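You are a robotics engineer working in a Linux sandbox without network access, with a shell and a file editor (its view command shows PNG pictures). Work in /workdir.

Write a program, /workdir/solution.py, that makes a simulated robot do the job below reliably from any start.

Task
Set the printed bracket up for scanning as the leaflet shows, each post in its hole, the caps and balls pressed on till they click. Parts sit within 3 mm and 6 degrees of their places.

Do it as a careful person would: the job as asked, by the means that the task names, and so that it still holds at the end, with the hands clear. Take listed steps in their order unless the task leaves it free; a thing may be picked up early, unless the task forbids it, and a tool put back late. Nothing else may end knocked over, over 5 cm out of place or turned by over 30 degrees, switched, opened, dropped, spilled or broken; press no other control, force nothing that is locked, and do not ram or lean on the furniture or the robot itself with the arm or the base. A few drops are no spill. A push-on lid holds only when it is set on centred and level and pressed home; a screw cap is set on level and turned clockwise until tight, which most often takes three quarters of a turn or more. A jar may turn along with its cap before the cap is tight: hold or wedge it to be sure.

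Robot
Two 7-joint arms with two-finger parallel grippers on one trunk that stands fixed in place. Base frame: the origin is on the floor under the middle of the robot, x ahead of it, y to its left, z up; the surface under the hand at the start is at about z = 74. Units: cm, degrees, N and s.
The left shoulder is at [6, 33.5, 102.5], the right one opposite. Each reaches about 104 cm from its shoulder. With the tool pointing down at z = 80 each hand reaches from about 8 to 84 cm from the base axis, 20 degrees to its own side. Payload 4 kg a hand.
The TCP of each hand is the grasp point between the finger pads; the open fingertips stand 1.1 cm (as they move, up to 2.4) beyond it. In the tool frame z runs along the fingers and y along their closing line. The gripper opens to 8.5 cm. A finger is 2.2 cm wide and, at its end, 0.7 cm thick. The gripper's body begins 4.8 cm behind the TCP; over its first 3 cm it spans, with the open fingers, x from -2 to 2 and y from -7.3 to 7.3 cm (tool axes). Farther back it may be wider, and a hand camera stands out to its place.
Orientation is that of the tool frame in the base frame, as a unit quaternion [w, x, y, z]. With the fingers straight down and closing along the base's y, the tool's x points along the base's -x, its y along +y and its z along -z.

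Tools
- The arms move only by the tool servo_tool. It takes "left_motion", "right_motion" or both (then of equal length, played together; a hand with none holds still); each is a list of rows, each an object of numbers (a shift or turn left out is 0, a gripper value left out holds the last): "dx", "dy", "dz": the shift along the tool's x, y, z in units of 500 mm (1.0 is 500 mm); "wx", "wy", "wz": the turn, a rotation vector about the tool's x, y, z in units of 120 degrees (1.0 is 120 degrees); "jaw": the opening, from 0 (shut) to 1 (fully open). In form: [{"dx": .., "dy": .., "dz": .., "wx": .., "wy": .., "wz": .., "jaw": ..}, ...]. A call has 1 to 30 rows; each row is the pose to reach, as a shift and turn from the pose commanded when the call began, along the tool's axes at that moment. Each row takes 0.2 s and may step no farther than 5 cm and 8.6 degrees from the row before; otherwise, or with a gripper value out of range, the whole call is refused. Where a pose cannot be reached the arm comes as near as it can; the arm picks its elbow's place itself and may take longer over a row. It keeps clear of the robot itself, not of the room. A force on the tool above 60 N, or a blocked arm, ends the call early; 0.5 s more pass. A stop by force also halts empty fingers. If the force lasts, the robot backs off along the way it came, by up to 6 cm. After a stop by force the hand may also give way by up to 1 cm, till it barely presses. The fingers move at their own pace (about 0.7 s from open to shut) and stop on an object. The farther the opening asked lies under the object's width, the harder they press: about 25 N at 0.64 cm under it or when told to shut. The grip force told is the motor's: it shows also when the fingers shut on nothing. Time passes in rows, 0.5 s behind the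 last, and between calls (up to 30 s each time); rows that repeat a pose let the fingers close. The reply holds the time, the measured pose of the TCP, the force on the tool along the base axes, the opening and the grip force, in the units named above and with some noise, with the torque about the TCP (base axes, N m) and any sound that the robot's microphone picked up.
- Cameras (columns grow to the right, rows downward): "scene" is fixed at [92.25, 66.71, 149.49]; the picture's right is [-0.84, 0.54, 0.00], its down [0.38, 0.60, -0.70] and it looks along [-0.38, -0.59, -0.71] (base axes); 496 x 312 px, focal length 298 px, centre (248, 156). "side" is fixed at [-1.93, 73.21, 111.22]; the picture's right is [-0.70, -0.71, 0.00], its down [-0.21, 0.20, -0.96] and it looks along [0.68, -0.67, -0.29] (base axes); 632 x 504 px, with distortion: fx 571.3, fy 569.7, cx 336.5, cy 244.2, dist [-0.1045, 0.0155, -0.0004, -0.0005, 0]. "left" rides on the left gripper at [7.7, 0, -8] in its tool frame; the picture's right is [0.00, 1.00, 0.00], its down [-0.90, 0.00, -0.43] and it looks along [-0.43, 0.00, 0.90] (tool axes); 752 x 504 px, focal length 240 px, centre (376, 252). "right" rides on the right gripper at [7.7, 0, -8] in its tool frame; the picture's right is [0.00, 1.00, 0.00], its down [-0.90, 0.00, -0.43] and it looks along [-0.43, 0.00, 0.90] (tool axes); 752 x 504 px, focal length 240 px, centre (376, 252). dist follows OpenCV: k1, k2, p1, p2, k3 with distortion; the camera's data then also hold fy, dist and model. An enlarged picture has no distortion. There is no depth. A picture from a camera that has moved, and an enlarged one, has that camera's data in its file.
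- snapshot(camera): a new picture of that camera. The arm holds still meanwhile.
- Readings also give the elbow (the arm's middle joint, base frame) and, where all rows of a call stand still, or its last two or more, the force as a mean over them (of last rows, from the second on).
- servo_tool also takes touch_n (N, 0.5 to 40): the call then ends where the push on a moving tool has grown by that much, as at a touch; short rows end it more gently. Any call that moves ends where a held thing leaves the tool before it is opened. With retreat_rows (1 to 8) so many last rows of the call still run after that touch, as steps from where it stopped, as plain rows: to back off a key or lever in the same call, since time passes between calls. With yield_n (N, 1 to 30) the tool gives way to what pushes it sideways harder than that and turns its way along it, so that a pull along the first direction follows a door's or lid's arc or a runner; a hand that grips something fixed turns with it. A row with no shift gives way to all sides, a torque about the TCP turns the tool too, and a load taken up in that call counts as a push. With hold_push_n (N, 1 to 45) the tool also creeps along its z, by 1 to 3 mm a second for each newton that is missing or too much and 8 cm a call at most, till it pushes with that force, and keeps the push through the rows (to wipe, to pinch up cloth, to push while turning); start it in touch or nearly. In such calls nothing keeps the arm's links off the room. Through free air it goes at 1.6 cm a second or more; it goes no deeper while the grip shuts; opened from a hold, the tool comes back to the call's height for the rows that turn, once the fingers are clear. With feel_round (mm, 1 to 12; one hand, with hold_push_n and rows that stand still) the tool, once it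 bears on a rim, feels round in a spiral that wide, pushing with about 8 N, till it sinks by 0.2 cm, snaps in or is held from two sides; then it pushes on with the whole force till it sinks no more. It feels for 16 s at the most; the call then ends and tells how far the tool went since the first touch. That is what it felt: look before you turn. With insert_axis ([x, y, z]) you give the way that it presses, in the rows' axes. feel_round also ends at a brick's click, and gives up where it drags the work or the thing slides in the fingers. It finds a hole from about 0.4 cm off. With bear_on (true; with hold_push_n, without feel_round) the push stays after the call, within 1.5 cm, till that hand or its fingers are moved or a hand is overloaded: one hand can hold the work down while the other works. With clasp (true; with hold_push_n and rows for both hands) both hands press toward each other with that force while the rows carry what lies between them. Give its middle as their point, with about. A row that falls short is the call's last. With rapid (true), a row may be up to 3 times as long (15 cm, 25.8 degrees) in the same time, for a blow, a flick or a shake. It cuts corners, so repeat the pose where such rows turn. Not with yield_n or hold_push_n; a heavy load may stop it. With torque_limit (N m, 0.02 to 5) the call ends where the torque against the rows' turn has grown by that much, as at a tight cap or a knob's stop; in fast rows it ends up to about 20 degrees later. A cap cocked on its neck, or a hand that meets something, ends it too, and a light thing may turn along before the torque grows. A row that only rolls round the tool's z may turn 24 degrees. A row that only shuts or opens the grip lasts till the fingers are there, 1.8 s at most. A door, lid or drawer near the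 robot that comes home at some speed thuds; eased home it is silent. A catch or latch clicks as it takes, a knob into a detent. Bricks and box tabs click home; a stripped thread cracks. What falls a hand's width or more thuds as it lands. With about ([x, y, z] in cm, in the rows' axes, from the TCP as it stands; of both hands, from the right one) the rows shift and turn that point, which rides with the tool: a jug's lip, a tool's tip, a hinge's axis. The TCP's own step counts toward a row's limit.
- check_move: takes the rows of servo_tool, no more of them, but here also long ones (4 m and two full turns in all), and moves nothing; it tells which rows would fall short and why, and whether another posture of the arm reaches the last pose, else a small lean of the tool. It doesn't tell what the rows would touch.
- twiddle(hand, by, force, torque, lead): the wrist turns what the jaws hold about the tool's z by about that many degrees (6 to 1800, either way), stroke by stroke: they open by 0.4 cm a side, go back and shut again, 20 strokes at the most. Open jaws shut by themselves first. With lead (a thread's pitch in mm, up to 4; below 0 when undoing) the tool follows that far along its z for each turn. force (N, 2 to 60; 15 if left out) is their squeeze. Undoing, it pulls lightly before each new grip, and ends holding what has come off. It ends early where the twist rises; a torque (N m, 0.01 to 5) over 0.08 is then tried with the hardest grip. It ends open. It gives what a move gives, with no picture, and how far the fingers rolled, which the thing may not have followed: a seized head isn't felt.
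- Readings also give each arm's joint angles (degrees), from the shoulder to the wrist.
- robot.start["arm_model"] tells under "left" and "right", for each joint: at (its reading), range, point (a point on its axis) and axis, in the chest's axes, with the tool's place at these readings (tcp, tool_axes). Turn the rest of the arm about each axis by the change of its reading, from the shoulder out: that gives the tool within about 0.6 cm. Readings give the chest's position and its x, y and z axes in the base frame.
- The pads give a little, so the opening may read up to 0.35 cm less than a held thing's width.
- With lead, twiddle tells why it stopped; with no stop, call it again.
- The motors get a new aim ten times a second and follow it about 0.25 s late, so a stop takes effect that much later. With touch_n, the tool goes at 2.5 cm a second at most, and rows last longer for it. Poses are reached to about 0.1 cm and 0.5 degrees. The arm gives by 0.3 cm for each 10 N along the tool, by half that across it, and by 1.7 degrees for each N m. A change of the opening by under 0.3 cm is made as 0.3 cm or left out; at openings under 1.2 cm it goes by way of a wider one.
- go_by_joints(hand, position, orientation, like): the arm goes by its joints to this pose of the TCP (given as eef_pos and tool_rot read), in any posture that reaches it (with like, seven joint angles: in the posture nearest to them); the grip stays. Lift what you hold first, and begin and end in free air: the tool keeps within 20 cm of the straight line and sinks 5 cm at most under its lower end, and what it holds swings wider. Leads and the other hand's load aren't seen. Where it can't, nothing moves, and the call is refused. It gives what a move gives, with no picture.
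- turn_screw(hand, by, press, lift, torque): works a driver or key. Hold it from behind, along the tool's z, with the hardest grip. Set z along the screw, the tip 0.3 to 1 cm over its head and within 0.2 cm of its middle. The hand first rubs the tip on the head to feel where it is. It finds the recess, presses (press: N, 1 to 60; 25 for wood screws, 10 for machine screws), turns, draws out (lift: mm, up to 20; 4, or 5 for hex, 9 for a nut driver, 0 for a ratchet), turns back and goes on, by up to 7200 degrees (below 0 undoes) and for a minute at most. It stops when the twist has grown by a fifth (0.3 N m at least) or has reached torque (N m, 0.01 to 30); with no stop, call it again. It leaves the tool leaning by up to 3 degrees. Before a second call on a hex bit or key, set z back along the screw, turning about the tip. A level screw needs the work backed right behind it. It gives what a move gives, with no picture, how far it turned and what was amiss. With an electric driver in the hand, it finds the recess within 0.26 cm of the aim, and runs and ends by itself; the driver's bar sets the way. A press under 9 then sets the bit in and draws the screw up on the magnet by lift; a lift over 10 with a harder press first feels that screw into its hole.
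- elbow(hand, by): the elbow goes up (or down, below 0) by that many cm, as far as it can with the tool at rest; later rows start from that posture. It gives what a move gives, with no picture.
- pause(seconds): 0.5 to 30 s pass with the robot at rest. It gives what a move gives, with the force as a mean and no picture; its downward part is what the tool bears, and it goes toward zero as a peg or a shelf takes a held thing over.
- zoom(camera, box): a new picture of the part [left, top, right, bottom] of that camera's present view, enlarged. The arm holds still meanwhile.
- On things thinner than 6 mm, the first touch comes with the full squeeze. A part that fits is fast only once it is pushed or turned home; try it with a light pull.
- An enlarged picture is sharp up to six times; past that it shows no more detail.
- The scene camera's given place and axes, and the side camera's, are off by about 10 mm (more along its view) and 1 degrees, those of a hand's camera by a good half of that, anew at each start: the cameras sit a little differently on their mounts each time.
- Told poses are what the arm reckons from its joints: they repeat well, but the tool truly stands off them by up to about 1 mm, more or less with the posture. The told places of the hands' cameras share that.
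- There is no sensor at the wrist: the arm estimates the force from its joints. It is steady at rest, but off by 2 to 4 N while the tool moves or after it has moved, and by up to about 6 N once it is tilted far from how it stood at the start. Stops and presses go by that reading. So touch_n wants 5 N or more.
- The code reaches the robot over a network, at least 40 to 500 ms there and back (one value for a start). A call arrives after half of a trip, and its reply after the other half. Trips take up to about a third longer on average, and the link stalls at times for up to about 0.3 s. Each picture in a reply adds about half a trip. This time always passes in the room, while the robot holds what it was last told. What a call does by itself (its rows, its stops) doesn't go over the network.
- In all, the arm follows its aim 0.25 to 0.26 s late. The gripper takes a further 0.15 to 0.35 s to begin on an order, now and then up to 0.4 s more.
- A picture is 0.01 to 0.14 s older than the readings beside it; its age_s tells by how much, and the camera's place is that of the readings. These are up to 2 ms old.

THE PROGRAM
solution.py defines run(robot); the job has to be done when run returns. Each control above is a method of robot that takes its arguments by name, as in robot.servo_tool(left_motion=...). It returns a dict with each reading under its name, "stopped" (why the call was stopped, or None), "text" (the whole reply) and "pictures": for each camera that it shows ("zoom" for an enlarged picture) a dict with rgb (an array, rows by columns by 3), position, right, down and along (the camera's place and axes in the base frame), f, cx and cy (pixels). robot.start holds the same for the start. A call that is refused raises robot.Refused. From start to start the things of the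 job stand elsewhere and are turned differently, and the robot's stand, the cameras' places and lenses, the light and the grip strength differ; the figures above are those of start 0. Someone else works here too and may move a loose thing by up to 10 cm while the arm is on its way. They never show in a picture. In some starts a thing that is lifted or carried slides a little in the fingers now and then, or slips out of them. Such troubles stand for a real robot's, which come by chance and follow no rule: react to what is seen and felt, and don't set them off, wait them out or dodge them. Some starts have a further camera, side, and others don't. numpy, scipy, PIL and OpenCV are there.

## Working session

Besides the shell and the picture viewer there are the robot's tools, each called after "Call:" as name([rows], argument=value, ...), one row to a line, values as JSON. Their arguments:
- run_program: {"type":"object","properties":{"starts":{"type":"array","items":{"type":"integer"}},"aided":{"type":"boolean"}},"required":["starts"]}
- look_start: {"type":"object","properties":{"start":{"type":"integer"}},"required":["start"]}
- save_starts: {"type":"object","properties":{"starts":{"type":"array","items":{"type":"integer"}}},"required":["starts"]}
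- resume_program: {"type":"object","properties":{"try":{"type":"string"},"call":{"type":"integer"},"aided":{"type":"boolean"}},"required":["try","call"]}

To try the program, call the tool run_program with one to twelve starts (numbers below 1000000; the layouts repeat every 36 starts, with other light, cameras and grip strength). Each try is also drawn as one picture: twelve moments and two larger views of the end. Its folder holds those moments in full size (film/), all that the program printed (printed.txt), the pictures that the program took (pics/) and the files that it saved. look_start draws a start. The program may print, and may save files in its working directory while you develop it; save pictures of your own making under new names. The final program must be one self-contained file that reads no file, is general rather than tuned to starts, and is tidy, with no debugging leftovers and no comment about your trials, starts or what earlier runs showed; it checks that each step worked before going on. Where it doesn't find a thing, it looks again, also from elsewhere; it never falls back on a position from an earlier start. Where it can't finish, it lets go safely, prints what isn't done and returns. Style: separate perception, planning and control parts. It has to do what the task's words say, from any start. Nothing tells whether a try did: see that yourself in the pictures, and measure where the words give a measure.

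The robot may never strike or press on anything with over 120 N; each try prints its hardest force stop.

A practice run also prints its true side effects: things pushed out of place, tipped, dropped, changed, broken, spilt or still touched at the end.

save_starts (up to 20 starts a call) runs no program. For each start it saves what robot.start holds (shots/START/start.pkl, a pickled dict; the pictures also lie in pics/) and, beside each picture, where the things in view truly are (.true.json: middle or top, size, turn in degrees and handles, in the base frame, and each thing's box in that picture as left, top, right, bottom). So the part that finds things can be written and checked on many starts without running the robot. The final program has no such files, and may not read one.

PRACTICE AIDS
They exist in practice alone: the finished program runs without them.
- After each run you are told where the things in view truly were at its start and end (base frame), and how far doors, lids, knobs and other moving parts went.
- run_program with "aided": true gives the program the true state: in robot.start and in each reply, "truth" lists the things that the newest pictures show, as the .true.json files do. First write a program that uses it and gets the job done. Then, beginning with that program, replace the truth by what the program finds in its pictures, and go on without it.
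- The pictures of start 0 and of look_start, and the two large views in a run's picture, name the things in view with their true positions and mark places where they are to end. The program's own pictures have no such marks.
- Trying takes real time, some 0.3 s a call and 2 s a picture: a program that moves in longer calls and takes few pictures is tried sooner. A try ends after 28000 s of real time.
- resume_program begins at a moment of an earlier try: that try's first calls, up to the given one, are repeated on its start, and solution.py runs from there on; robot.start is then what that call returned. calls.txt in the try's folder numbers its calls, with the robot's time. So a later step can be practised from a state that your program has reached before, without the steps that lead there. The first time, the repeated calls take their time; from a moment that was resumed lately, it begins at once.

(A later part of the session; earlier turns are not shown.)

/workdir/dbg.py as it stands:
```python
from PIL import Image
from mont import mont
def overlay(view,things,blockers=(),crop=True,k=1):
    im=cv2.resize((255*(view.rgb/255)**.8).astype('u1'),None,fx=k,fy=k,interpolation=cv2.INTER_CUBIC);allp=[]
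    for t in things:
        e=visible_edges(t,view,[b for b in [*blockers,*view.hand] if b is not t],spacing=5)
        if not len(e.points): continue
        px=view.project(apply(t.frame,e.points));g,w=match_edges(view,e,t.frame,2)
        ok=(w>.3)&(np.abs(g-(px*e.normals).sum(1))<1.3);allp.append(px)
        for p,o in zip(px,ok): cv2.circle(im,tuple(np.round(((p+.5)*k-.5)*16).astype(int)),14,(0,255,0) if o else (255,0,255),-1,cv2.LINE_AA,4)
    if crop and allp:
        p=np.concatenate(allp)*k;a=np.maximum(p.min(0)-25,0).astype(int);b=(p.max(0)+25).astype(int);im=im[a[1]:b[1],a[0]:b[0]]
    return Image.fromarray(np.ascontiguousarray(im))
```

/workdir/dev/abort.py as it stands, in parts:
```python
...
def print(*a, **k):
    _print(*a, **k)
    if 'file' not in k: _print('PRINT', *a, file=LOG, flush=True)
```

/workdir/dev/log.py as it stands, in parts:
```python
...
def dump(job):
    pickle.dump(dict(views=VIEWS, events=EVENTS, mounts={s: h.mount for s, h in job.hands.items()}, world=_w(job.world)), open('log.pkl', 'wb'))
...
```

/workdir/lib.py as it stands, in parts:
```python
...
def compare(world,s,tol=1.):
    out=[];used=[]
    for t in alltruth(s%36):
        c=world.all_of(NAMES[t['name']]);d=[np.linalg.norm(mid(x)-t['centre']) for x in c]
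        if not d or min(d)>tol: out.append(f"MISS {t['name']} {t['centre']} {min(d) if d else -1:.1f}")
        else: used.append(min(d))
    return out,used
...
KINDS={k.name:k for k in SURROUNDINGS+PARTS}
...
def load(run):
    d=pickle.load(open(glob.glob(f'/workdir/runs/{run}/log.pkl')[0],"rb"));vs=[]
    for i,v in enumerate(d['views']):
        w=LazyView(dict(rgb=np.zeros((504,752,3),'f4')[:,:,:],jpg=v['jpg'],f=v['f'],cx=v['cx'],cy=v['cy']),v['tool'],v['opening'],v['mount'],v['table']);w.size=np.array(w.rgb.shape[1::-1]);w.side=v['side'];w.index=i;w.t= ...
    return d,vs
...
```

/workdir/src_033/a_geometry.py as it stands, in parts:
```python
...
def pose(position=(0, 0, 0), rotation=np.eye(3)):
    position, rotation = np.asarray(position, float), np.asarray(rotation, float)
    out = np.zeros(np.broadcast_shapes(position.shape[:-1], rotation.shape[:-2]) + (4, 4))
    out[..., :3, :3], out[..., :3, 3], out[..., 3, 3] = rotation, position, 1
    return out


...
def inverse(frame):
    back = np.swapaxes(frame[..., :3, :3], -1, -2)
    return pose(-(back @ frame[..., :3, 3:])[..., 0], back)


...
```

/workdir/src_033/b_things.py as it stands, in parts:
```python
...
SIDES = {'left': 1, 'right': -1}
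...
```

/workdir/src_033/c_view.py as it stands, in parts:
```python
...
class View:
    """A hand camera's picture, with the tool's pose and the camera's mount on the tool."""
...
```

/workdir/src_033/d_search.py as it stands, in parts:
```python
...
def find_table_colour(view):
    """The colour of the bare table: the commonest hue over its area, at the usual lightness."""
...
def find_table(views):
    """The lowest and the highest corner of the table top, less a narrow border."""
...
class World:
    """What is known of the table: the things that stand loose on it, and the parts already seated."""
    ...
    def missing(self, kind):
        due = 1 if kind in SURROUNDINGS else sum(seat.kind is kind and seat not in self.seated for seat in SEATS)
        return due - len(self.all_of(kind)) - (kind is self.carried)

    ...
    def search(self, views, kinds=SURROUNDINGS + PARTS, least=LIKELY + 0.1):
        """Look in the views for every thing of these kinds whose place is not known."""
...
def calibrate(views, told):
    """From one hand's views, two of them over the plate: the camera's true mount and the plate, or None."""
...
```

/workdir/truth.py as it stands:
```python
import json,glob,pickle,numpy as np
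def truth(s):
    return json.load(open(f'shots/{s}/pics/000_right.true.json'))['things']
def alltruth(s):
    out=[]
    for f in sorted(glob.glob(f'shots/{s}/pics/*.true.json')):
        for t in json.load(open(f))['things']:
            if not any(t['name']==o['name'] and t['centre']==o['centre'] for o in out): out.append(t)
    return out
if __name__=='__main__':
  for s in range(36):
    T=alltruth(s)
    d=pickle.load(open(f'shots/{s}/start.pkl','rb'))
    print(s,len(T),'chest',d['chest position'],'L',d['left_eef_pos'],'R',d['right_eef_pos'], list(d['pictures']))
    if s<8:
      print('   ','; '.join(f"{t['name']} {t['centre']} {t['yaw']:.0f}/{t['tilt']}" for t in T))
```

View /workdir/v/a.png

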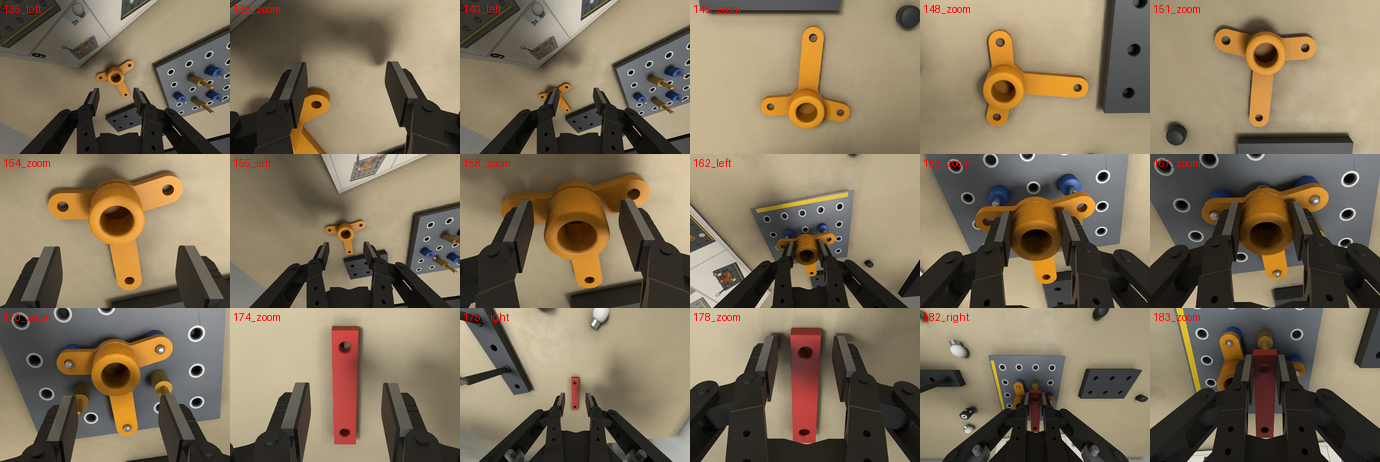

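View /workdir/v/b.png

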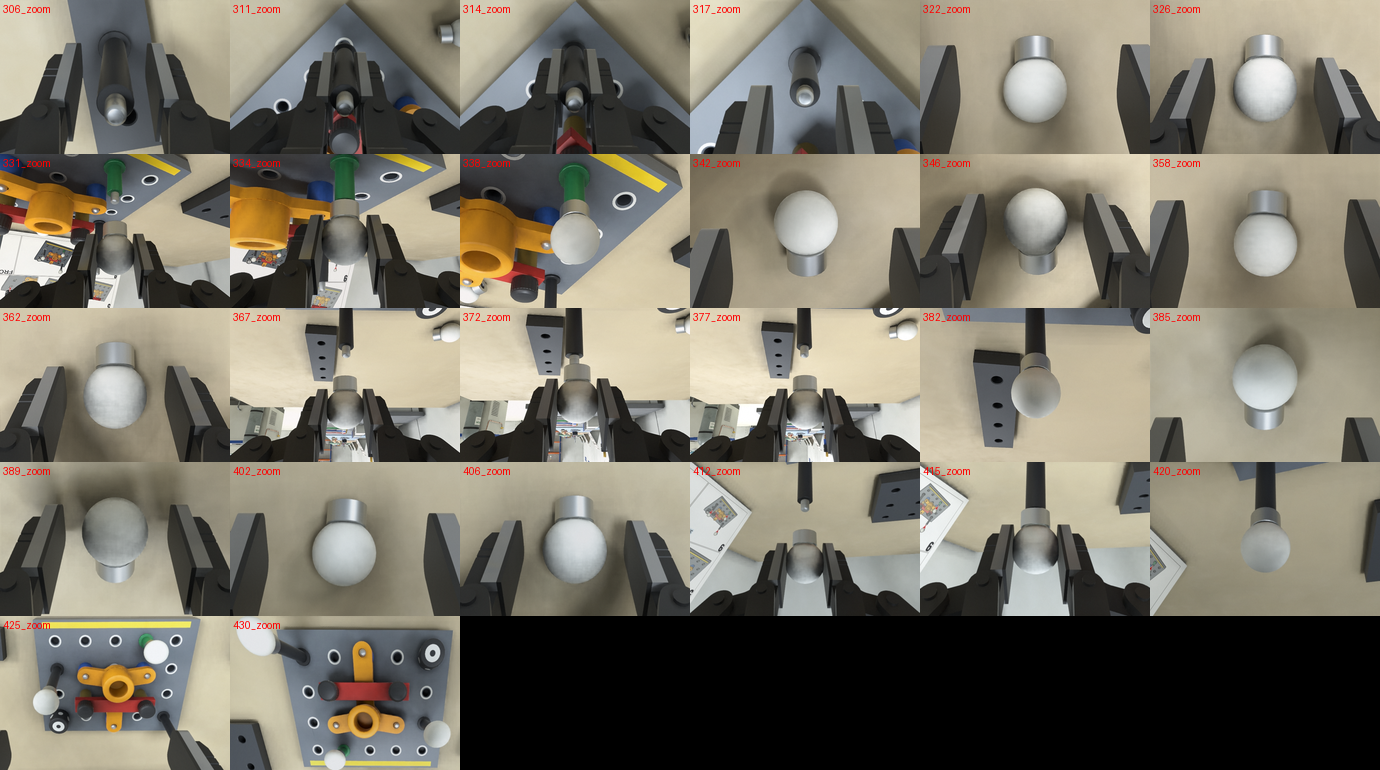

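View /workdir/v/c.png

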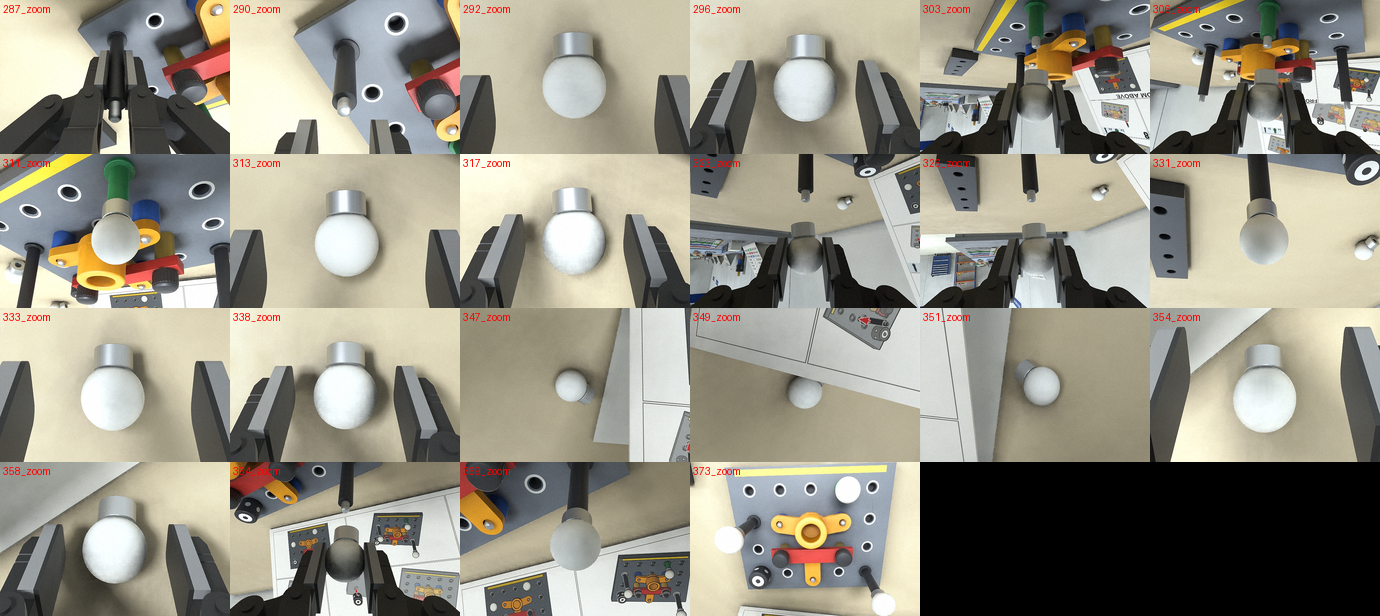

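View /workdir/v/d.png

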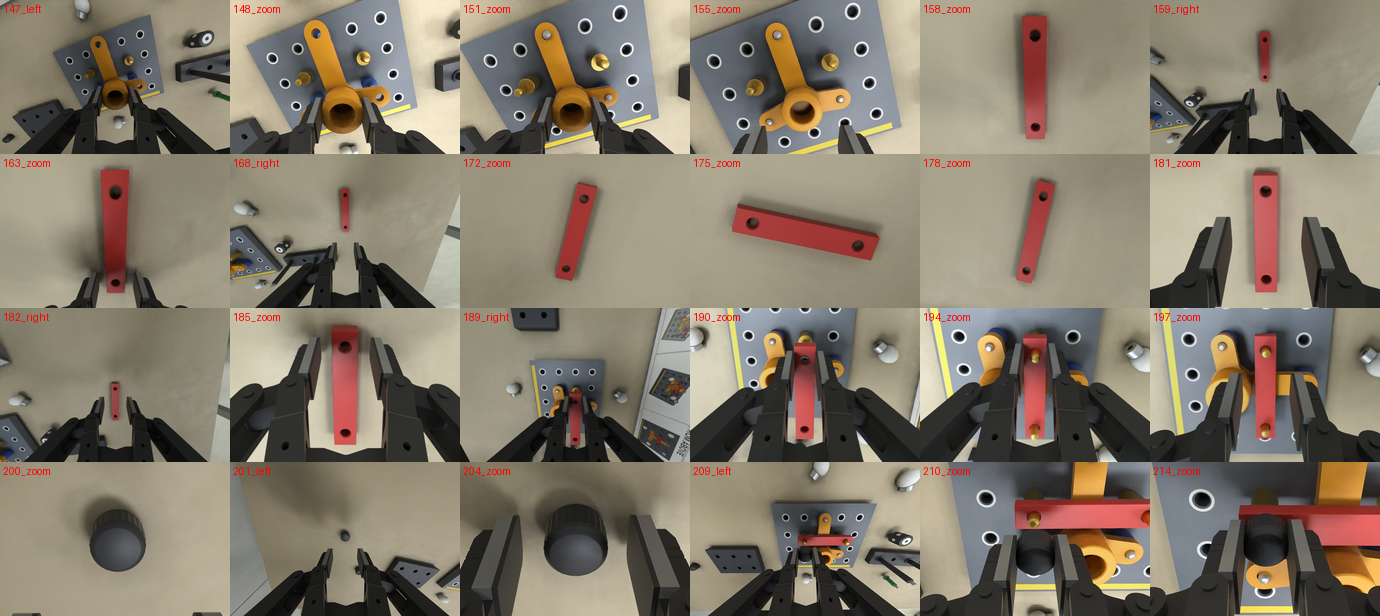

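Call:
run_program(starts=[141,143,144,145,146,147,148,149,150,152,153,154])

```text
start 141: the program ran to its end; ended at 763 s after 324 calls; force stops 0; side effects: none; picture: runs/035_start141/film.png
truly, at the start (base frame, cm): hole plate middle [62.8, -12.4, 75.0], turned -95.0 degrees; rest post middle [62.4, 25.1, 76.1], turned -152.0 degrees; rest post middle [43.3, 12.2, 76.1], turned 92.0 degrees; rest post middle [74.8, 29.7, 76.1], turned 150.0 degrees; clamp post middle [76.7, -14.6, 76.9], turned 166.0 degrees; clamp post middle [52.7, 34.7, 76.9], turned -81.0 degrees; printed bracket middle [73.1, 8.2, 75.7], turned -81.0 degrees; clamp strap middle [66.4, -45.0, 74.5], turned 138.0 degrees; long stem middle [36.1, -29.3, 79.2], turned -53.0 degrees; long stem middle [41.6, -36.7, 79.2], turned -53.0 degrees; short stem middle [45.9, -47.9, 76.5], turned -77.0 degrees; target drum middle [67.1, -29.5, 75.9], turned 110.0 degrees; clamp cap middle [46.5, 4.3, 74.8], turned 100.0 degrees; clamp cap middle [69.0, 20.4, 74.8], turned -115.0 degrees; reference ball middle [43.4, -10.3, 75.3], turned -53.0 degrees; reference ball middle [78.3, -19.1, 75.3], turned -15.0 degrees
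truly, at the end (base frame, cm): hole plate middle [62.7, -12.4, 75.0], turned -95.0 degrees; rest post middle [60.3, -16.4, 76.9], turned -127.0 degrees; rest post middle [61.0, -8.0, 76.9], turned 41.0 degrees; rest post middle [69.0, -13.0, 76.9], turned 130.0 degrees; clamp post middle [65.2, -8.4, 77.7], turned 129.0 degrees; clamp post middle [64.5, -16.8, 77.7], turned 140.0 degrees; printed bracket middle [64.7, -12.5, 79.5], turned -95.0 degrees; clamp strap middle [64.8, -12.6, 79.1], turned 84.0 degrees; long stem middle [69.8, -4.6, 79.4], turned -149.0 degrees; long stem middle [59.9, -20.6, 79.4], turned -29.0 degrees; short stem middle [56.9, -7.6, 77.3], turned -23.0 degrees; target drum middle [68.2, -21.4, 76.7], turned 135.0 degrees; clamp cap middle [65.2, -8.4, 80.4], turned 64.0 degrees; clamp cap middle [64.5, -16.8, 80.4], turned -91.0 degrees; reference ball middle [56.9, -7.6, 80.8], turned -96.0 degrees; reference ball middle [59.9, -20.6, 85.0], turned -109.0 degrees
16 of 16 parts are on their seats.

start 143: the program ran to its end; ended at 795 s after 328 calls; force stops 0; side effects: none; picture: runs/035_start143/film.png
truly, at the start (base frame, cm): hole plate middle [61.5, 0.0, 75.0], turned -90.0 degrees; rest post middle [42.3, 40.0, 76.1], turned -42.0 degrees; rest post middle [61.5, 41.1, 76.1], turned -155.0 degrees; rest post middle [44.5, -10.3, 76.1], turned 114.0 degrees; clamp post middle [33.0, 3.1, 76.9], turned 25.0 degrees; clamp post middle [46.8, 12.6, 76.9], turned 2.0 degrees; printed bracket middle [70.8, 22.1, 75.7], turned 44.0 degrees; clamp strap middle [85.4, -23.9, 74.5], turned 49.0 degrees; long stem middle [46.2, -17.6, 79.2], turned -73.0 degrees; long stem middle [48.8, -26.4, 79.2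], turned -73.0 degrees; short stem middle [47.7, -0.3, 76.5], turned -116.0 degrees; target drum middle [34.3, -28.1, 75.9], turned -46.0 degrees; clamp cap middle [70.1, 40.3, 74.8], turned -82.0 degrees; clamp cap middle [41.0, 17.9, 74.8], turned -27.0 degrees; reference ball middle [71.5, -16.2, 75.3], turned 159.0 degrees; reference ball middle [57.5, -45.5, 75.3], turned 151.0 degrees
truly, at the end (base frame, cm): hole plate middle [61.5, 0.0, 75.0], turned -90.0 degrees; rest post middle [67.8, 0.0, 76.9], turned -177.0 degrees; rest post middle [59.4, -4.2, 76.9], turned 175.0 degrees; rest post middle [59.4, 4.2, 76.9], turned 160.0 degrees; clamp post middle [63.6, -4.2, 77.7], turned -19.0 degrees; clamp post middle [63.6, 4.2, 77.7], turned -73.0 degrees; printed bracket middle [63.6, 0.0, 79.5], turned -90.0 degrees; clamp strap middle [63.6, 0.0, 79.1], turned 90.0 degrees; long stem middle [67.8, 8.4, 79.4], turned -28.0 degrees; long stem middle [59.4, -8.4, 79.4], turned -43.0 degrees; short stem middle [55.2, 4.2, 77.3], turned -116.0 degrees; target drum middle [67.8, -8.4, 76.7], turned -120.0 degrees; clamp cap middle [63.6, 4.2, 80.4], turned -112.0 degrees; clamp cap middle [63.6, -4.2, 80.4], turned -55.0 degrees; reference ball middle [67.8, 8.4, 85.0], turned 136.0 degrees; reference ball middle [59.4, -8.4, 85.0], turned 136.0 degrees
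16 of 16 parts are on their seats.

start 144: the simulator could not run this start; take another

start 145: the program did not end by itself; ended at 102 s after 28 calls; force stops 0; side effects: none; picture: runs/035_start145/film.png
truly, at the start (base frame, cm): hole plate middle [65.6, -7.4, 75.0], turned -83.0 degrees; rest post middle [59.1, 8.4, 76.1], turned -18.0 degrees; rest post middle [51.3, 32.8, 76.1], turned -78.0 degrees; rest post middle [47.2, -1.8, 76.1], turned 125.0 degrees; clamp post middle [80.7, 40.8, 76.9], turned -143.0 degrees; clamp post middle [42.2, 0.3, 76.9], turned 152.0 degrees; printed bracket middle [72.9, 21.5, 75.7], turned -154.0 degrees; clamp strap middle [71.8, -37.0, 74.5], turned 8.0 degrees; long stem middle [56.0, -25.5, 79.2], turned -87.0 degrees; long stem middle [56.4, -34.7, 79.2], turned -87.0 degrees; short stem middle [68.9, -48.9, 76.5], turned 166.0 degrees; target drum middle [67.0, -25.2, 75.9], turned 71.0 degrees; clamp cap middle [79.8, -8.9, 74.8], turned -180.0 degrees; clamp cap middle [65.5, 8.2, 74.8], turned -160.0 degrees; reference ball middle [48.7, -37.3, 75.3], turned 59.0 degrees; reference ball middle [46.3, -9.8, 75.3], turned 177.0 degrees
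truly, at the end (base frame, cm): hole plate middle [65.6, -7.4, 75.0], turned -83.0 degrees; rest post middle [59.1, 8.4, 76.1], turned -18.0 degrees; rest post middle [51.3, 32.8, 76.1], turned -78.0 degrees; rest post middle [47.2, -1.8, 76.1], turned 125.0 degrees; clamp post middle [80.7, 40.8, 76.9], turned -143.0 degrees; clamp post middle [42.2, 0.3, 76.9], turned 152.0 degrees; printed bracket middle [72.9, 21.5, 75.7], turned -154.0 degrees; clamp strap middle [71.8, -37.0, 74.5], turned 8.0 degrees; long stem middle [56.0, -25.5, 79.2], turned -87.0 degrees; long stem middle [56.4, -34.7, 79.2], turned -87.0 degrees; short stem middle [68.9, -48.9, 76.5], turned 166.0 degrees; target drum middle [67.0, -25.2, 75.9], turned 71.0 degrees; clamp cap middle [79.8, -8.9, 74.8], turned -180.0 degrees; clamp cap middle [65.5, 8.2, 74.8], turned -160.0 degrees; reference ball middle [48.7, -37.3, 75.3], turned 59.0 degrees; reference ball middle [46.3, -9.8, 75.3], turned 177.0 degrees

start 146: the program did not end by itself; ended at 104 s after 25 calls; force stops 0; side effects: none; picture: runs/035_start146/film.png
truly, at the start (base frame, cm): hole plate middle [40.8, 9.6, 75.0], turned -87.0 degrees; rest post middle [63.4, 40.5, 76.1], turned 14.0 degrees; rest post middle [73.4, 35.3, 76.1], turned 78.0 degrees; rest post middle [65.4, 29.0, 76.1], turned -178.0 degrees; clamp post middle [42.7, 34.1, 76.9], turned 89.0 degrees; clamp post middle [64.4, 13.8, 76.9], turned 71.0 degrees; printed bracket middle [83.9, 49.8, 75.7], turned -176.0 degrees; clamp strap middle [67.5, -22.5, 74.5], turned 75.0 degrees; long stem middle [58.1, -6.8, 79.2], turned -100.0 degrees; long stem middle [56.5, -15.9, 79.2], turned -100.0 degrees; short stem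 middle [72.6, -4.1, 76.5], turned -137.0 degrees; target drum middle [57.0, 12.8, 75.9], turned -60.0 degrees; clamp cap middle [58.0, 19.6, 74.8], turned -30.0 degrees; clamp cap middle [69.0, 35.0, 74.8], turned -40.0 degrees; reference ball middle [57.8, -26.8, 75.3], turned 56.0 degrees; reference ball middle [54.4, 0.9, 75.3], turned -106.0 degrees
truly, at the end (base frame, cm): hole plate middle [40.8, 9.6, 75.0], turned -87.0 degrees; rest post middle [63.4, 40.5, 76.1], turned 14.0 degrees; rest post middle [73.4, 35.3, 76.1], turned 78.0 degrees; rest post middle [65.4, 29.0, 76.1], turned -178.0 degrees; clamp post middle [42.7, 34.1, 76.9], turned 89.0 degrees; clamp post middle [64.4, 13.8, 76.9], turned 71.0 degrees; printed bracket middle [83.9, 49.8, 75.7], turned -176.0 degrees; clamp strap middle [67.5, -22.5, 74.5], turned 75.0 degrees; long stem middle [58.1, -6.8, 79.2], turned -100.0 degrees; long stem middle [56.5, -15.9, 79.2], turned -100.0 degrees; short stem middle [72.6, -4.1, 76.5], turned -137.0 degrees; target drum middle [57.0, 12.8, 75.9], turned -60.0 degrees; clamp cap middle [58.0, 19.6, 74.8], turned -30.0 degrees; clamp cap middle [69.0, 35.0, 74.8], turned -40.0 degrees; reference ball middle [57.8, -26.8, 75.3], turned 56.0 degrees; reference ball middle [54.4, 0.9, 75.3], turned -106.0 degrees

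start 147: the program ran to its end; ended at 2535 s after 783 calls; force stops 0; side effects: sc ball on the floor; picture: runs/035_start147/film.png
truly, at the start (base frame, cm): hole plate middle [53.3, -8.9, 75.0], turned 70.0 degrees; rest post middle [65.2, 16.5, 76.1], turned -105.0 degrees; rest post middle [73.4, 11.2, 76.1], turned -104.0 degrees; rest post middle [60.7, 25.9, 76.1], turned -167.0 degrees; clamp post middle [81.1, 9.5, 76.9], turned -160.0 degrees; clamp post middle [41.6, 8.6, 76.9], turned -172.0 degrees; printed bracket middle [65.9, 40.2, 75.7], turned 65.0 degrees; clamp strap middle [69.3, -35.8, 74.5], turned -25.0 degrees; long stem middle [56.4, -34.5, 79.2], turned -83.0 degrees; long stem middle [57.5, -43.6, 79.2], turned -83.0 degrees; short stem middle [67.2, -45.3, 76.5], turned 110.0 degrees; target drum middle [66.4, -27.1, 75.9], turned -100.0 degrees; clamp cap middle [52.1, 26.2, 74.8], turned -85.0 degrees; clamp cap middle [75.1, 0.5, 74.8], turned -102.0 degrees; reference ball middle [79.3, -4.9, 75.3], turned 170.0 degrees; reference ball middle [42.7, -46.3, 75.3], turned 69.0 degrees
truly, at the end (base frame, cm): hole plate middle [53.3, -8.9, 75.0], turned 70.0 degrees; rest post middle [53.8, -13.6, 76.9], turned -123.0 degrees; rest post middle [47.3, -6.9, 76.9], turned -151.0 degrees; rest post middle [56.7, -5.7, 76.9], turned 173.0 degrees; clamp post middle [52.7, -4.3, 77.7], turned -148.0 degrees; clamp post middle [49.9, -12.2, 77.7], turned -175.0 degrees; printed bracket middle [51.4, -8.3, 79.5], turned 70.0 degrees; clamp strap middle [51.3, -8.2, 79.1], turned 71.0 degrees; long stem middle [58.0, -1.7, 79.4], turned -57.0 degrees; long stem middle [44.5, -14.7, 79.4], turned -43.0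 degrees; short stem middle [57.8, -15.0, 77.3], turned 90.0 degrees; target drum middle [50.2, 1.1, 76.7], turned -45.0 degrees; clamp cap middle [49.9, -12.2, 80.4], turned -118.0 degrees; clamp cap middle [52.7, -4.3, 80.4], turned -121.0 degrees; reference ball middle [12.6, 29.1, 1.3], turned -88.0 degrees; reference ball middle [57.8, -15.0, 80.8], turned 147.0 degrees
Setback: the clamp post is not in the fingers.
Setback: the ball is not in the fingers.
Setback: the ball does not stand on its seat.
Setback: the ball does not stand on its seat.
Setback: no ball is in sight.
Setback: no ball is in sight.
Setback: no ball is in sight.
Setback: no ball is in sight.
Setback: no ball is in sight.
Setback: no ball is in sight.
Setback: no ball is in sight.
Not done: step 9, a ball is not on its seat.
15 of 16 parts are on their seats.

start 148: the program ran to its end; ended at 943 s after 360 calls; force stops 0; side effects: none; picture: runs/035_start148/film.png
truly, at the start (base frame, cm): hole plate middle [72.9, 3.2, 75.0], turned 89.0 degrees; rest post middle [47.6, 40.0, 76.1], turned -2.0 degrees; rest post middle [52.8, 3.8, 76.1], turned 101.0 degrees; rest post middle [65.9, 38.6, 76.1], turned 74.0 degrees; clamp post middle [74.6, 44.2, 76.9], turned -3.0 degrees; clamp post middle [56.5, 10.2, 76.9], turned 4.0 degrees; printed bracket middle [76.4, 30.8, 75.7], turned -124.0 degrees; clamp strap middle [74.3, -25.6, 74.5], turned -71.0 degrees; long stem middle [57.5, -15.1, 79.2], turned -90.0 degrees; long stem middle [57.5, -24.3, 79.2], turned -90.0 degrees; short stem middle [51.0, -17.4, 76.5], turned -165.0 degrees; target drum middle [72.0, -15.3, 75.9], turned -177.0 degrees; clamp cap middle [51.8, 12.6, 74.8], turned 36.0 degrees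; clamp cap middle [49.4, 30.1, 74.8], turned -155.0 degrees; reference ball middle [44.1, -23.4, 75.3], turned -9.0 degrees; reference ball middle [56.8, -38.7, 75.3], turned 10.0 degrees
truly, at the end (base frame, cm): hole plate middle [72.9, 3.2, 75.0], turned 89.0 degrees; rest post middle [66.6, 3.3, 76.9], turned -3.0 degrees; rest post middle [74.9, -1.1, 76.9], turned 24.0 degrees; rest post middle [75.1, 7.3, 76.9], turned 12.0 degrees; clamp post middle [70.9, 7.5, 77.7], turned -60.0 degrees; clamp post middle [70.6, -0.9, 77.7], turned -14.0 degrees; printed bracket middle [70.9, 3.2, 79.5], turned 88.0 degrees; clamp strap middle [70.7, 3.3, 79.1], turned 89.0 degrees; long stem middle [75.2, 11.5, 79.4], turned -61.0 degrees; long stem middle [66.3, -5.0, 79.4], turned -47.0 degrees; short stem middle [79.1, -1.2, 77.3], turned 148.0 degrees; target drum middle [66.8, 11.7, 76.7], turned -118.0 degrees; clamp cap middle [70.6, -0.9, 80.4], turned -11.0 degrees; clamp cap middle [70.9, 7.5, 80.4], turned -22.0 degrees; reference ball middle [75.2, 11.5, 85.0], turned 120.0 degrees; reference ball middle [66.3, -5.0, 85.0], turned 166.0 degrees
Setback: the strap is not in the fingers.
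Setback: the cap did not go into its seat.
16 of 16 parts are on their seats.

start 149: the simulator could not run this start; take another

start 150: the simulator could not run this start; take another

start 152: the simulator could not run this start; take another

start 153: the simulator could not run this start; take another

start 154: the program ran to its end; ended at 899 s after 321 calls; force stops 0; side effects: none; picture: runs/035_start154/film.png
truly, at the start (base frame, cm): hole plate middle [62.1, 6.5, 75.0], turned 88.0 degrees; rest post middle [46.6, -2.2, 76.1], turned 118.0 degrees; rest post middle [57.1, 41.9, 76.1], turned 131.0 degrees; rest post middle [62.0, 28.2, 76.1], turned 171.0 degrees; clamp post middle [83.5, 33.5, 76.9], turned -135.0 degrees; clamp post middle [73.5, 50.1, 76.9], turned -72.0 degrees; printed bracket middle [72.4, 28.9, 75.7], turned -138.0 degrees; clamp strap middle [63.0, -16.8, 74.5], turned -101.0 degrees; long stem middle [53.7, -11.5, 79.2], turned -86.0 degrees; long stem middle [54.2, -20.7, 79.2], turned -86.0 degrees; short stem middle [54.3, -33.1, 76.5], turned -136.0 degrees; target drum middle [44.9, 3.0, 75.9], turned -157.0 degrees; clamp cap middle [68.0, 39.8, 74.8], turned -84.0 degrees; clamp cap middle [63.1, 43.8, 74.8], turned -113.0 degrees; reference ball middle [66.5, -26.3, 75.3], turned 128.0 degrees; reference ball middle [46.8, -29.0, 75.3], turned -128.0 degrees
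truly, at the end (base frame, cm): hole plate middle [62.1, 6.5, 75.0], turned 88.0 degrees; rest post middle [64.3, 10.6, 76.9], turned 161.0 degrees; rest post middle [64.1, 2.2, 76.9], turned 115.0 degrees; rest post middle [55.8, 6.7, 76.9], turned 155.0 degrees; clamp post middle [60.1, 10.8, 77.7], turned -107.0 degrees; clamp post middle [59.9, 2.3, 77.7], turned -118.0 degrees; printed bracket middle [60.2, 6.5, 79.5], turned 88.0 degrees; clamp strap middle [60.1, 6.5, 79.1], turned -92.0 degrees; long stem middle [64.4, 14.8, 79.4], turned -58.0 degrees; long stem middle [55.5, -1.7, 79.4], turned -88.0 degrees; short stem middle [68.3, 2.1, 77.3], turned -18.0 degrees; target drum middle [56.0, 15.1, 76.7], turned -158.0 degrees; clamp cap middle [59.9, 2.3, 80.4], turned -101.0 degrees; clamp cap middle [60.1, 10.8, 80.4], turned -160.0 degrees; reference ball middle [64.4, 14.8, 85.0], turned -145.0 degrees; reference ball middle [68.3, 2.1, 80.8], turned -90.0 degrees
16 of 16 parts are on their seats.
```

```bash
cd /workdir; ls runs | grep 035; for s in 145 146; do echo == $s; cat runs/035_start$s/printed.txt; tail -4 runs/035_start$s/calls.txt; ls -la --time-style=full-iso runs/035_start$s runs/035_start$s/pics | tail -8; done; free -m; nproc; cat /sys/fs/cgroup/memory.max /sys/fs/cgroup/memory.peak /sys/fs/cgroup/memory.events 2>/dev/null; df -h /workdir /tmp | cat; du -sh runs
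```

```text
035_start141
035_start143
035_start144
035_start145
035_start146
035_start147
035_start148
035_start149
035_start150
035_start152
035_start153
035_start154
== 145
25 93.7 s snapshot
26 95.2 s servo_tool
27 98.5 s servo_tool
28 101.9 s zoom
-rw-r--r-- 1 agent agent    193 1970-01-01 00:00:00.000000000 +0000 030_right.json
-rw-r--r-- 1 agent agent 446090 1970-01-01 00:00:00.000000000 +0000 030_right.png
-rw-r--r-- 1 agent agent    198 1970-01-01 00:00:00.000000000 +0000 033_zoom.json
-rw-r--r-- 1 agent agent 405669 1970-01-01 00:00:00.000000000 +0000 033_zoom.png
-rw-r--r-- 1 agent agent    196 1970-01-01 00:00:00.000000000 +0000 034_right.json
-rw-r--r-- 1 agent agent 460087 1970-01-01 00:00:00.000000000 +0000 034_right.png
-rw-r--r-- 1 agent agent    195 1970-01-01 00:00:00.000000000 +0000 038_zoom.json
-rw-r--r-- 1 agent agent 422117 1970-01-01 00:00:00.000000000 +0000 038_zoom.png
== 146
22 75.0 s snapshot
23 79.8 s servo_tool
24 79.9 s snapshot
25 103.8 s servo_tool
-rw-r--r-- 1 agent agent    195 1970-01-01 00:00:00.000000000 +0000 026_right.json
-rw-r--r-- 1 agent agent 586404 1970-01-01 00:00:00.000000000 +0000 026_right.png
-rw-r--r-- 1 agent agent    197 1970-01-01 00:00:00.000000000 +0000 029_right.json
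-rw-r--r-- 1 agent agent 569426 1970-01-01 00:00:00.000000000 +0000 029_right.png
-rw-r--r-- 1 agent agent    197 1970-01-01 00:00:00.000000000 +0000 032_right.json
-rw-r--r-- 1 agent agent 575659 1970-01-01 00:00:00.000000000 +0000 032_right.png
-rw-r--r-- 1 agent agent    193 1970-01-01 00:00:00.000000000 +0000 034_right.json
-rw-r--r-- 1 agent agent 560882 1970-01-01 00:00:00.000000000 +0000 034_right.png
               total        used        free      shared  buff/cache   available
Mem:            3984         377        3615          13         230        3607
Swap:              0           0           0
2
Filesystem      Size  Used Avail Use% Mounted on
/dev/vda        252G   14G   68G  17% /
/dev/vda        252G   14G   68G  17% /
12G	runs
```

```bash
cd /workdir && ls runs/035_start147/pics | grep png | tr '\n' ' ' | sed 's/.png//g; s/_zoom/z/g; s/_left/l/g; s/_right/r/g' | cut -c600-2200
```

```text
326z 330r 331z 334z 339z 341z 342r 345z 350r 351z 353r 354z 360z 362z 363r 366z 372r 375z 377z 379z 382z 383l 387z 388r 391z 399r 403z 404r 406z 407r 410z 414r 415z 417r 418z 420r 421z 424z 428z 430r 431z 433r 436r 439r 441z 442r 445z 450r 451z 453r 454z 457z 461z 462r 463z 465r 468r 472r 475r 477r 483l 490r 493l 496r 499l 503r 508l 511l 514l 515l 518z 520z 523z 526r 529r 531r 534r 537l 541l 544r 547z 548r 552r 555r 557r 561r 563r 566l 569l 572r 577r 583r 586l 588l 593l 597l 598l 601z 604z 606z 609r 612r 614r 617r 619r 622l 626r 630l 634r 636r 639l 641l 644l 646l 647l 652z 653r 655r 658r 660r 663r 666l 669r 674l 677r 680l 684r 686r 689l 692l 694l 695l 701z 703z 705z 708r 711r 713r 716r 718r 721l 724l 727r 731r 733r 736l 738l 741l 743l 744l 747z 748r 753r 756r 760r 763r 765r 767r 770r 776l 779l 782r 785l 787l 791l 793l 794l 800z 802z 804z 807r 810r 812r 815r 818l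 822r 828l 831r 834l 838r 840r 843l 846l 848l 
```

View /workdir/v/b.png

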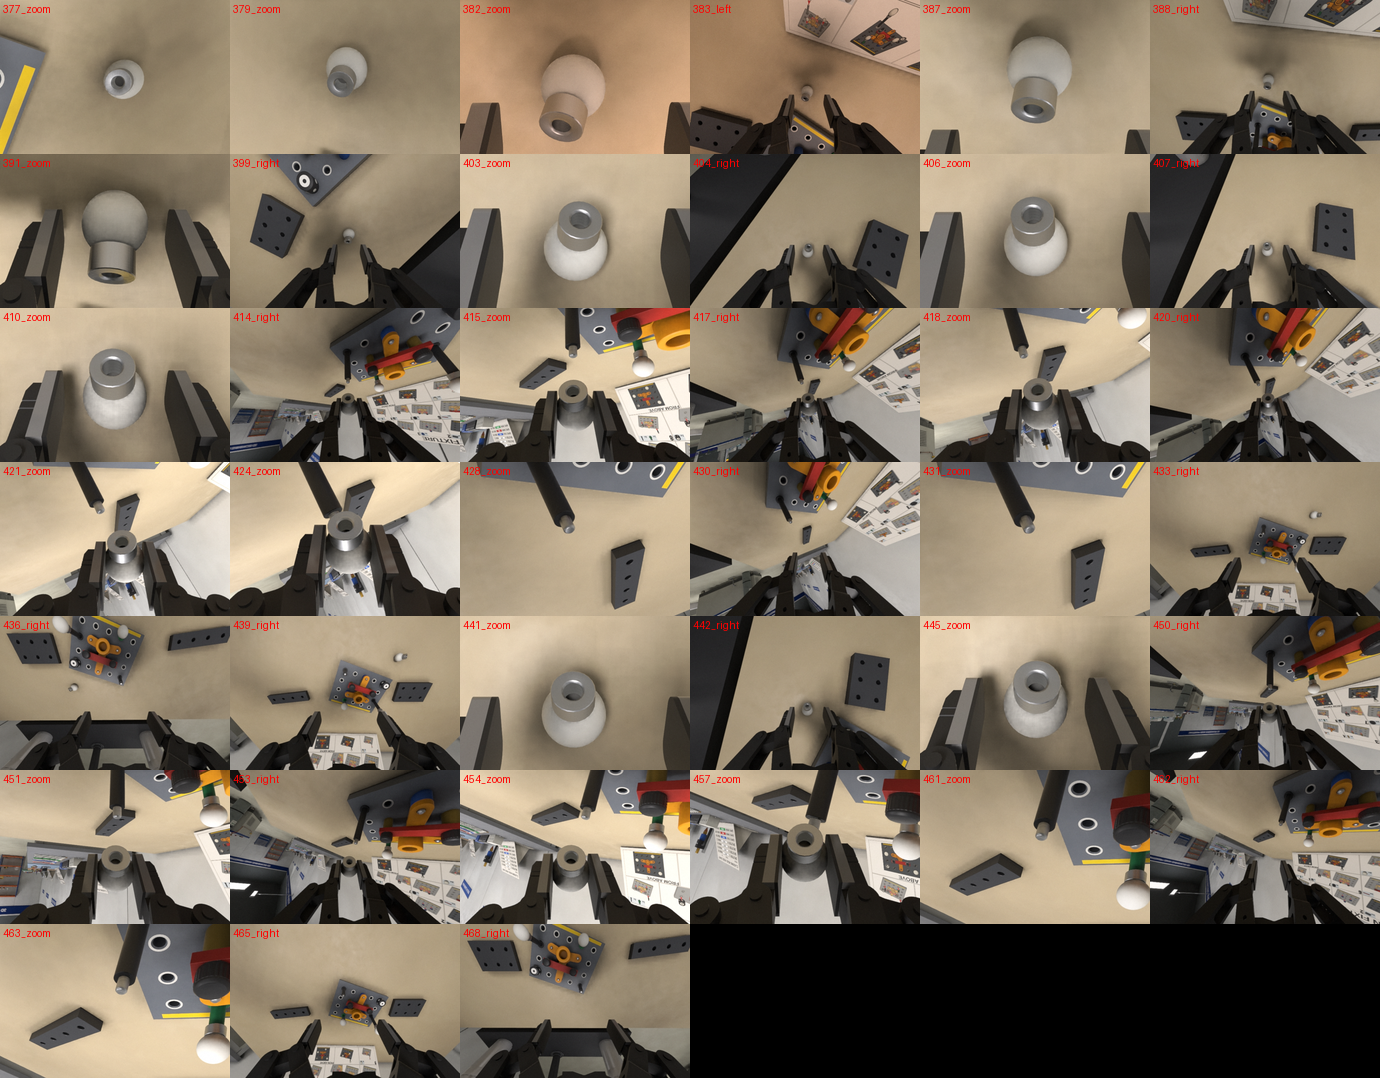

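```bash
cd /workdir && cat runs/035_start147/pics/387_zoom.json; echo; cat runs/035_start147/pics/000_right.json; echo; cat > replay.py <<'E'
# views of a try without a log, from its pics folder
import resource
def rss(): return resource.getrusage(resource.RUSAGE_SELF).ru_maxrss//1024
def told_mount():
    s=pickle.load(open('shots/0/start.pkl','rb'));return s
def pic(run,n,side=None):
    f=glob.glob(f'runs/{run}/pics/{n:03d}_{side or "*"}.png')[0];j=json.load(open(f[:-3]+'json'))
    j['rgb']=np.asarray(Image.open(f).convert('RGB'));return j
def campose(j): return pose(j['position'],Rotation.from_matrix(np.stack([j[k] for k in('right','down','along')],1)).as_matrix())
TOLD=pose([7.7,0,-8],Rotation.from_matrix(np.array([[0,1,0],[-.9,0,-.43],[-.43,0,.9]]).T).as_matrix())
def mkview(run,n,side,colour,mount=TOLD,opening=8.5,name=None):
    j=pic(run,n,name);return View(j,campose(j)@inverse(TOLD),opening,mount,colour)
def resurvey(run):
    allv=[];H={}
    for side in SIDES:
        ns=[int(f.split('/')[-1][:3]) for f in sorted(glob.glob(f'runs/{run}/pics/*_{side}.png'))][:6]
        c=find_table_colour(mkview(run,0,side,None,name=side))
        v=[mkview(run,n,side,c,name=side) for n in ns[1:]+ns[:1]]
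        m,p=calibrate(v,TOLD);allv+=v;H[side]=(c,m);print(side,'rss',rss(),'cpu',round(time.process_time()))
    w=World([p],table=find_table(allv));print('table',rss());w.search(allv);print('search',rss(),'cpu',round(time.process_time()))
    return w,H,allv
E
cat > tmem.py <<'E'
exec(open('lib.py').read());exec(open('replay.py').read())
print('base',rss())
r=sys.argv[1];w,H,allv=resurvey(r)
miss,e=compare(w,int(r.split('start')[1]));print(miss,round(max(e),2),[k.name for k in KINDS.values() if w.missing(k)])
pickle.dump(([(t.kind.name,t.frame) for t in w.loose],w.table,H),open(f'v/{r}.pkl','wb'))
E
python tmem.py 035_start147; python -c "
import resource
r=lambda:resource.getrusage(0).ru_maxrss//1024
print(r());import numpy;print(r());import cv2;print(r());from scipy.spatial.transform import Rotation;print(r());from scipy.optimize import least_squares;print(r())"
```

```text
{"position": [76.97, -3.02, 93.27], "right": [0.0753, -0.9972, -0.0051], "down": [-0.9615, -0.074, 0.2646], "along": [-0.2642, -0.015, -0.9644], "f": 1399.1, "cx": 326.5, "cy": 161.2, "age_s": 0.09}
{"position": [40.61, -24.63, 108.65], "right": [-0.0002, 1.0, 0.001], "down": [0.9023, -0.0002, 0.431], "along": [0.431, 0.001, -0.9023], "f": 240.4, "cx": 376.0, "cy": 252.0, "age_s": 0.102}
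base 97
left rss 230 cpu 8
right rss 346 cpu 16
table 388
search 520 cpu 25
[] 0.79 []
10
27
42
77
89
```

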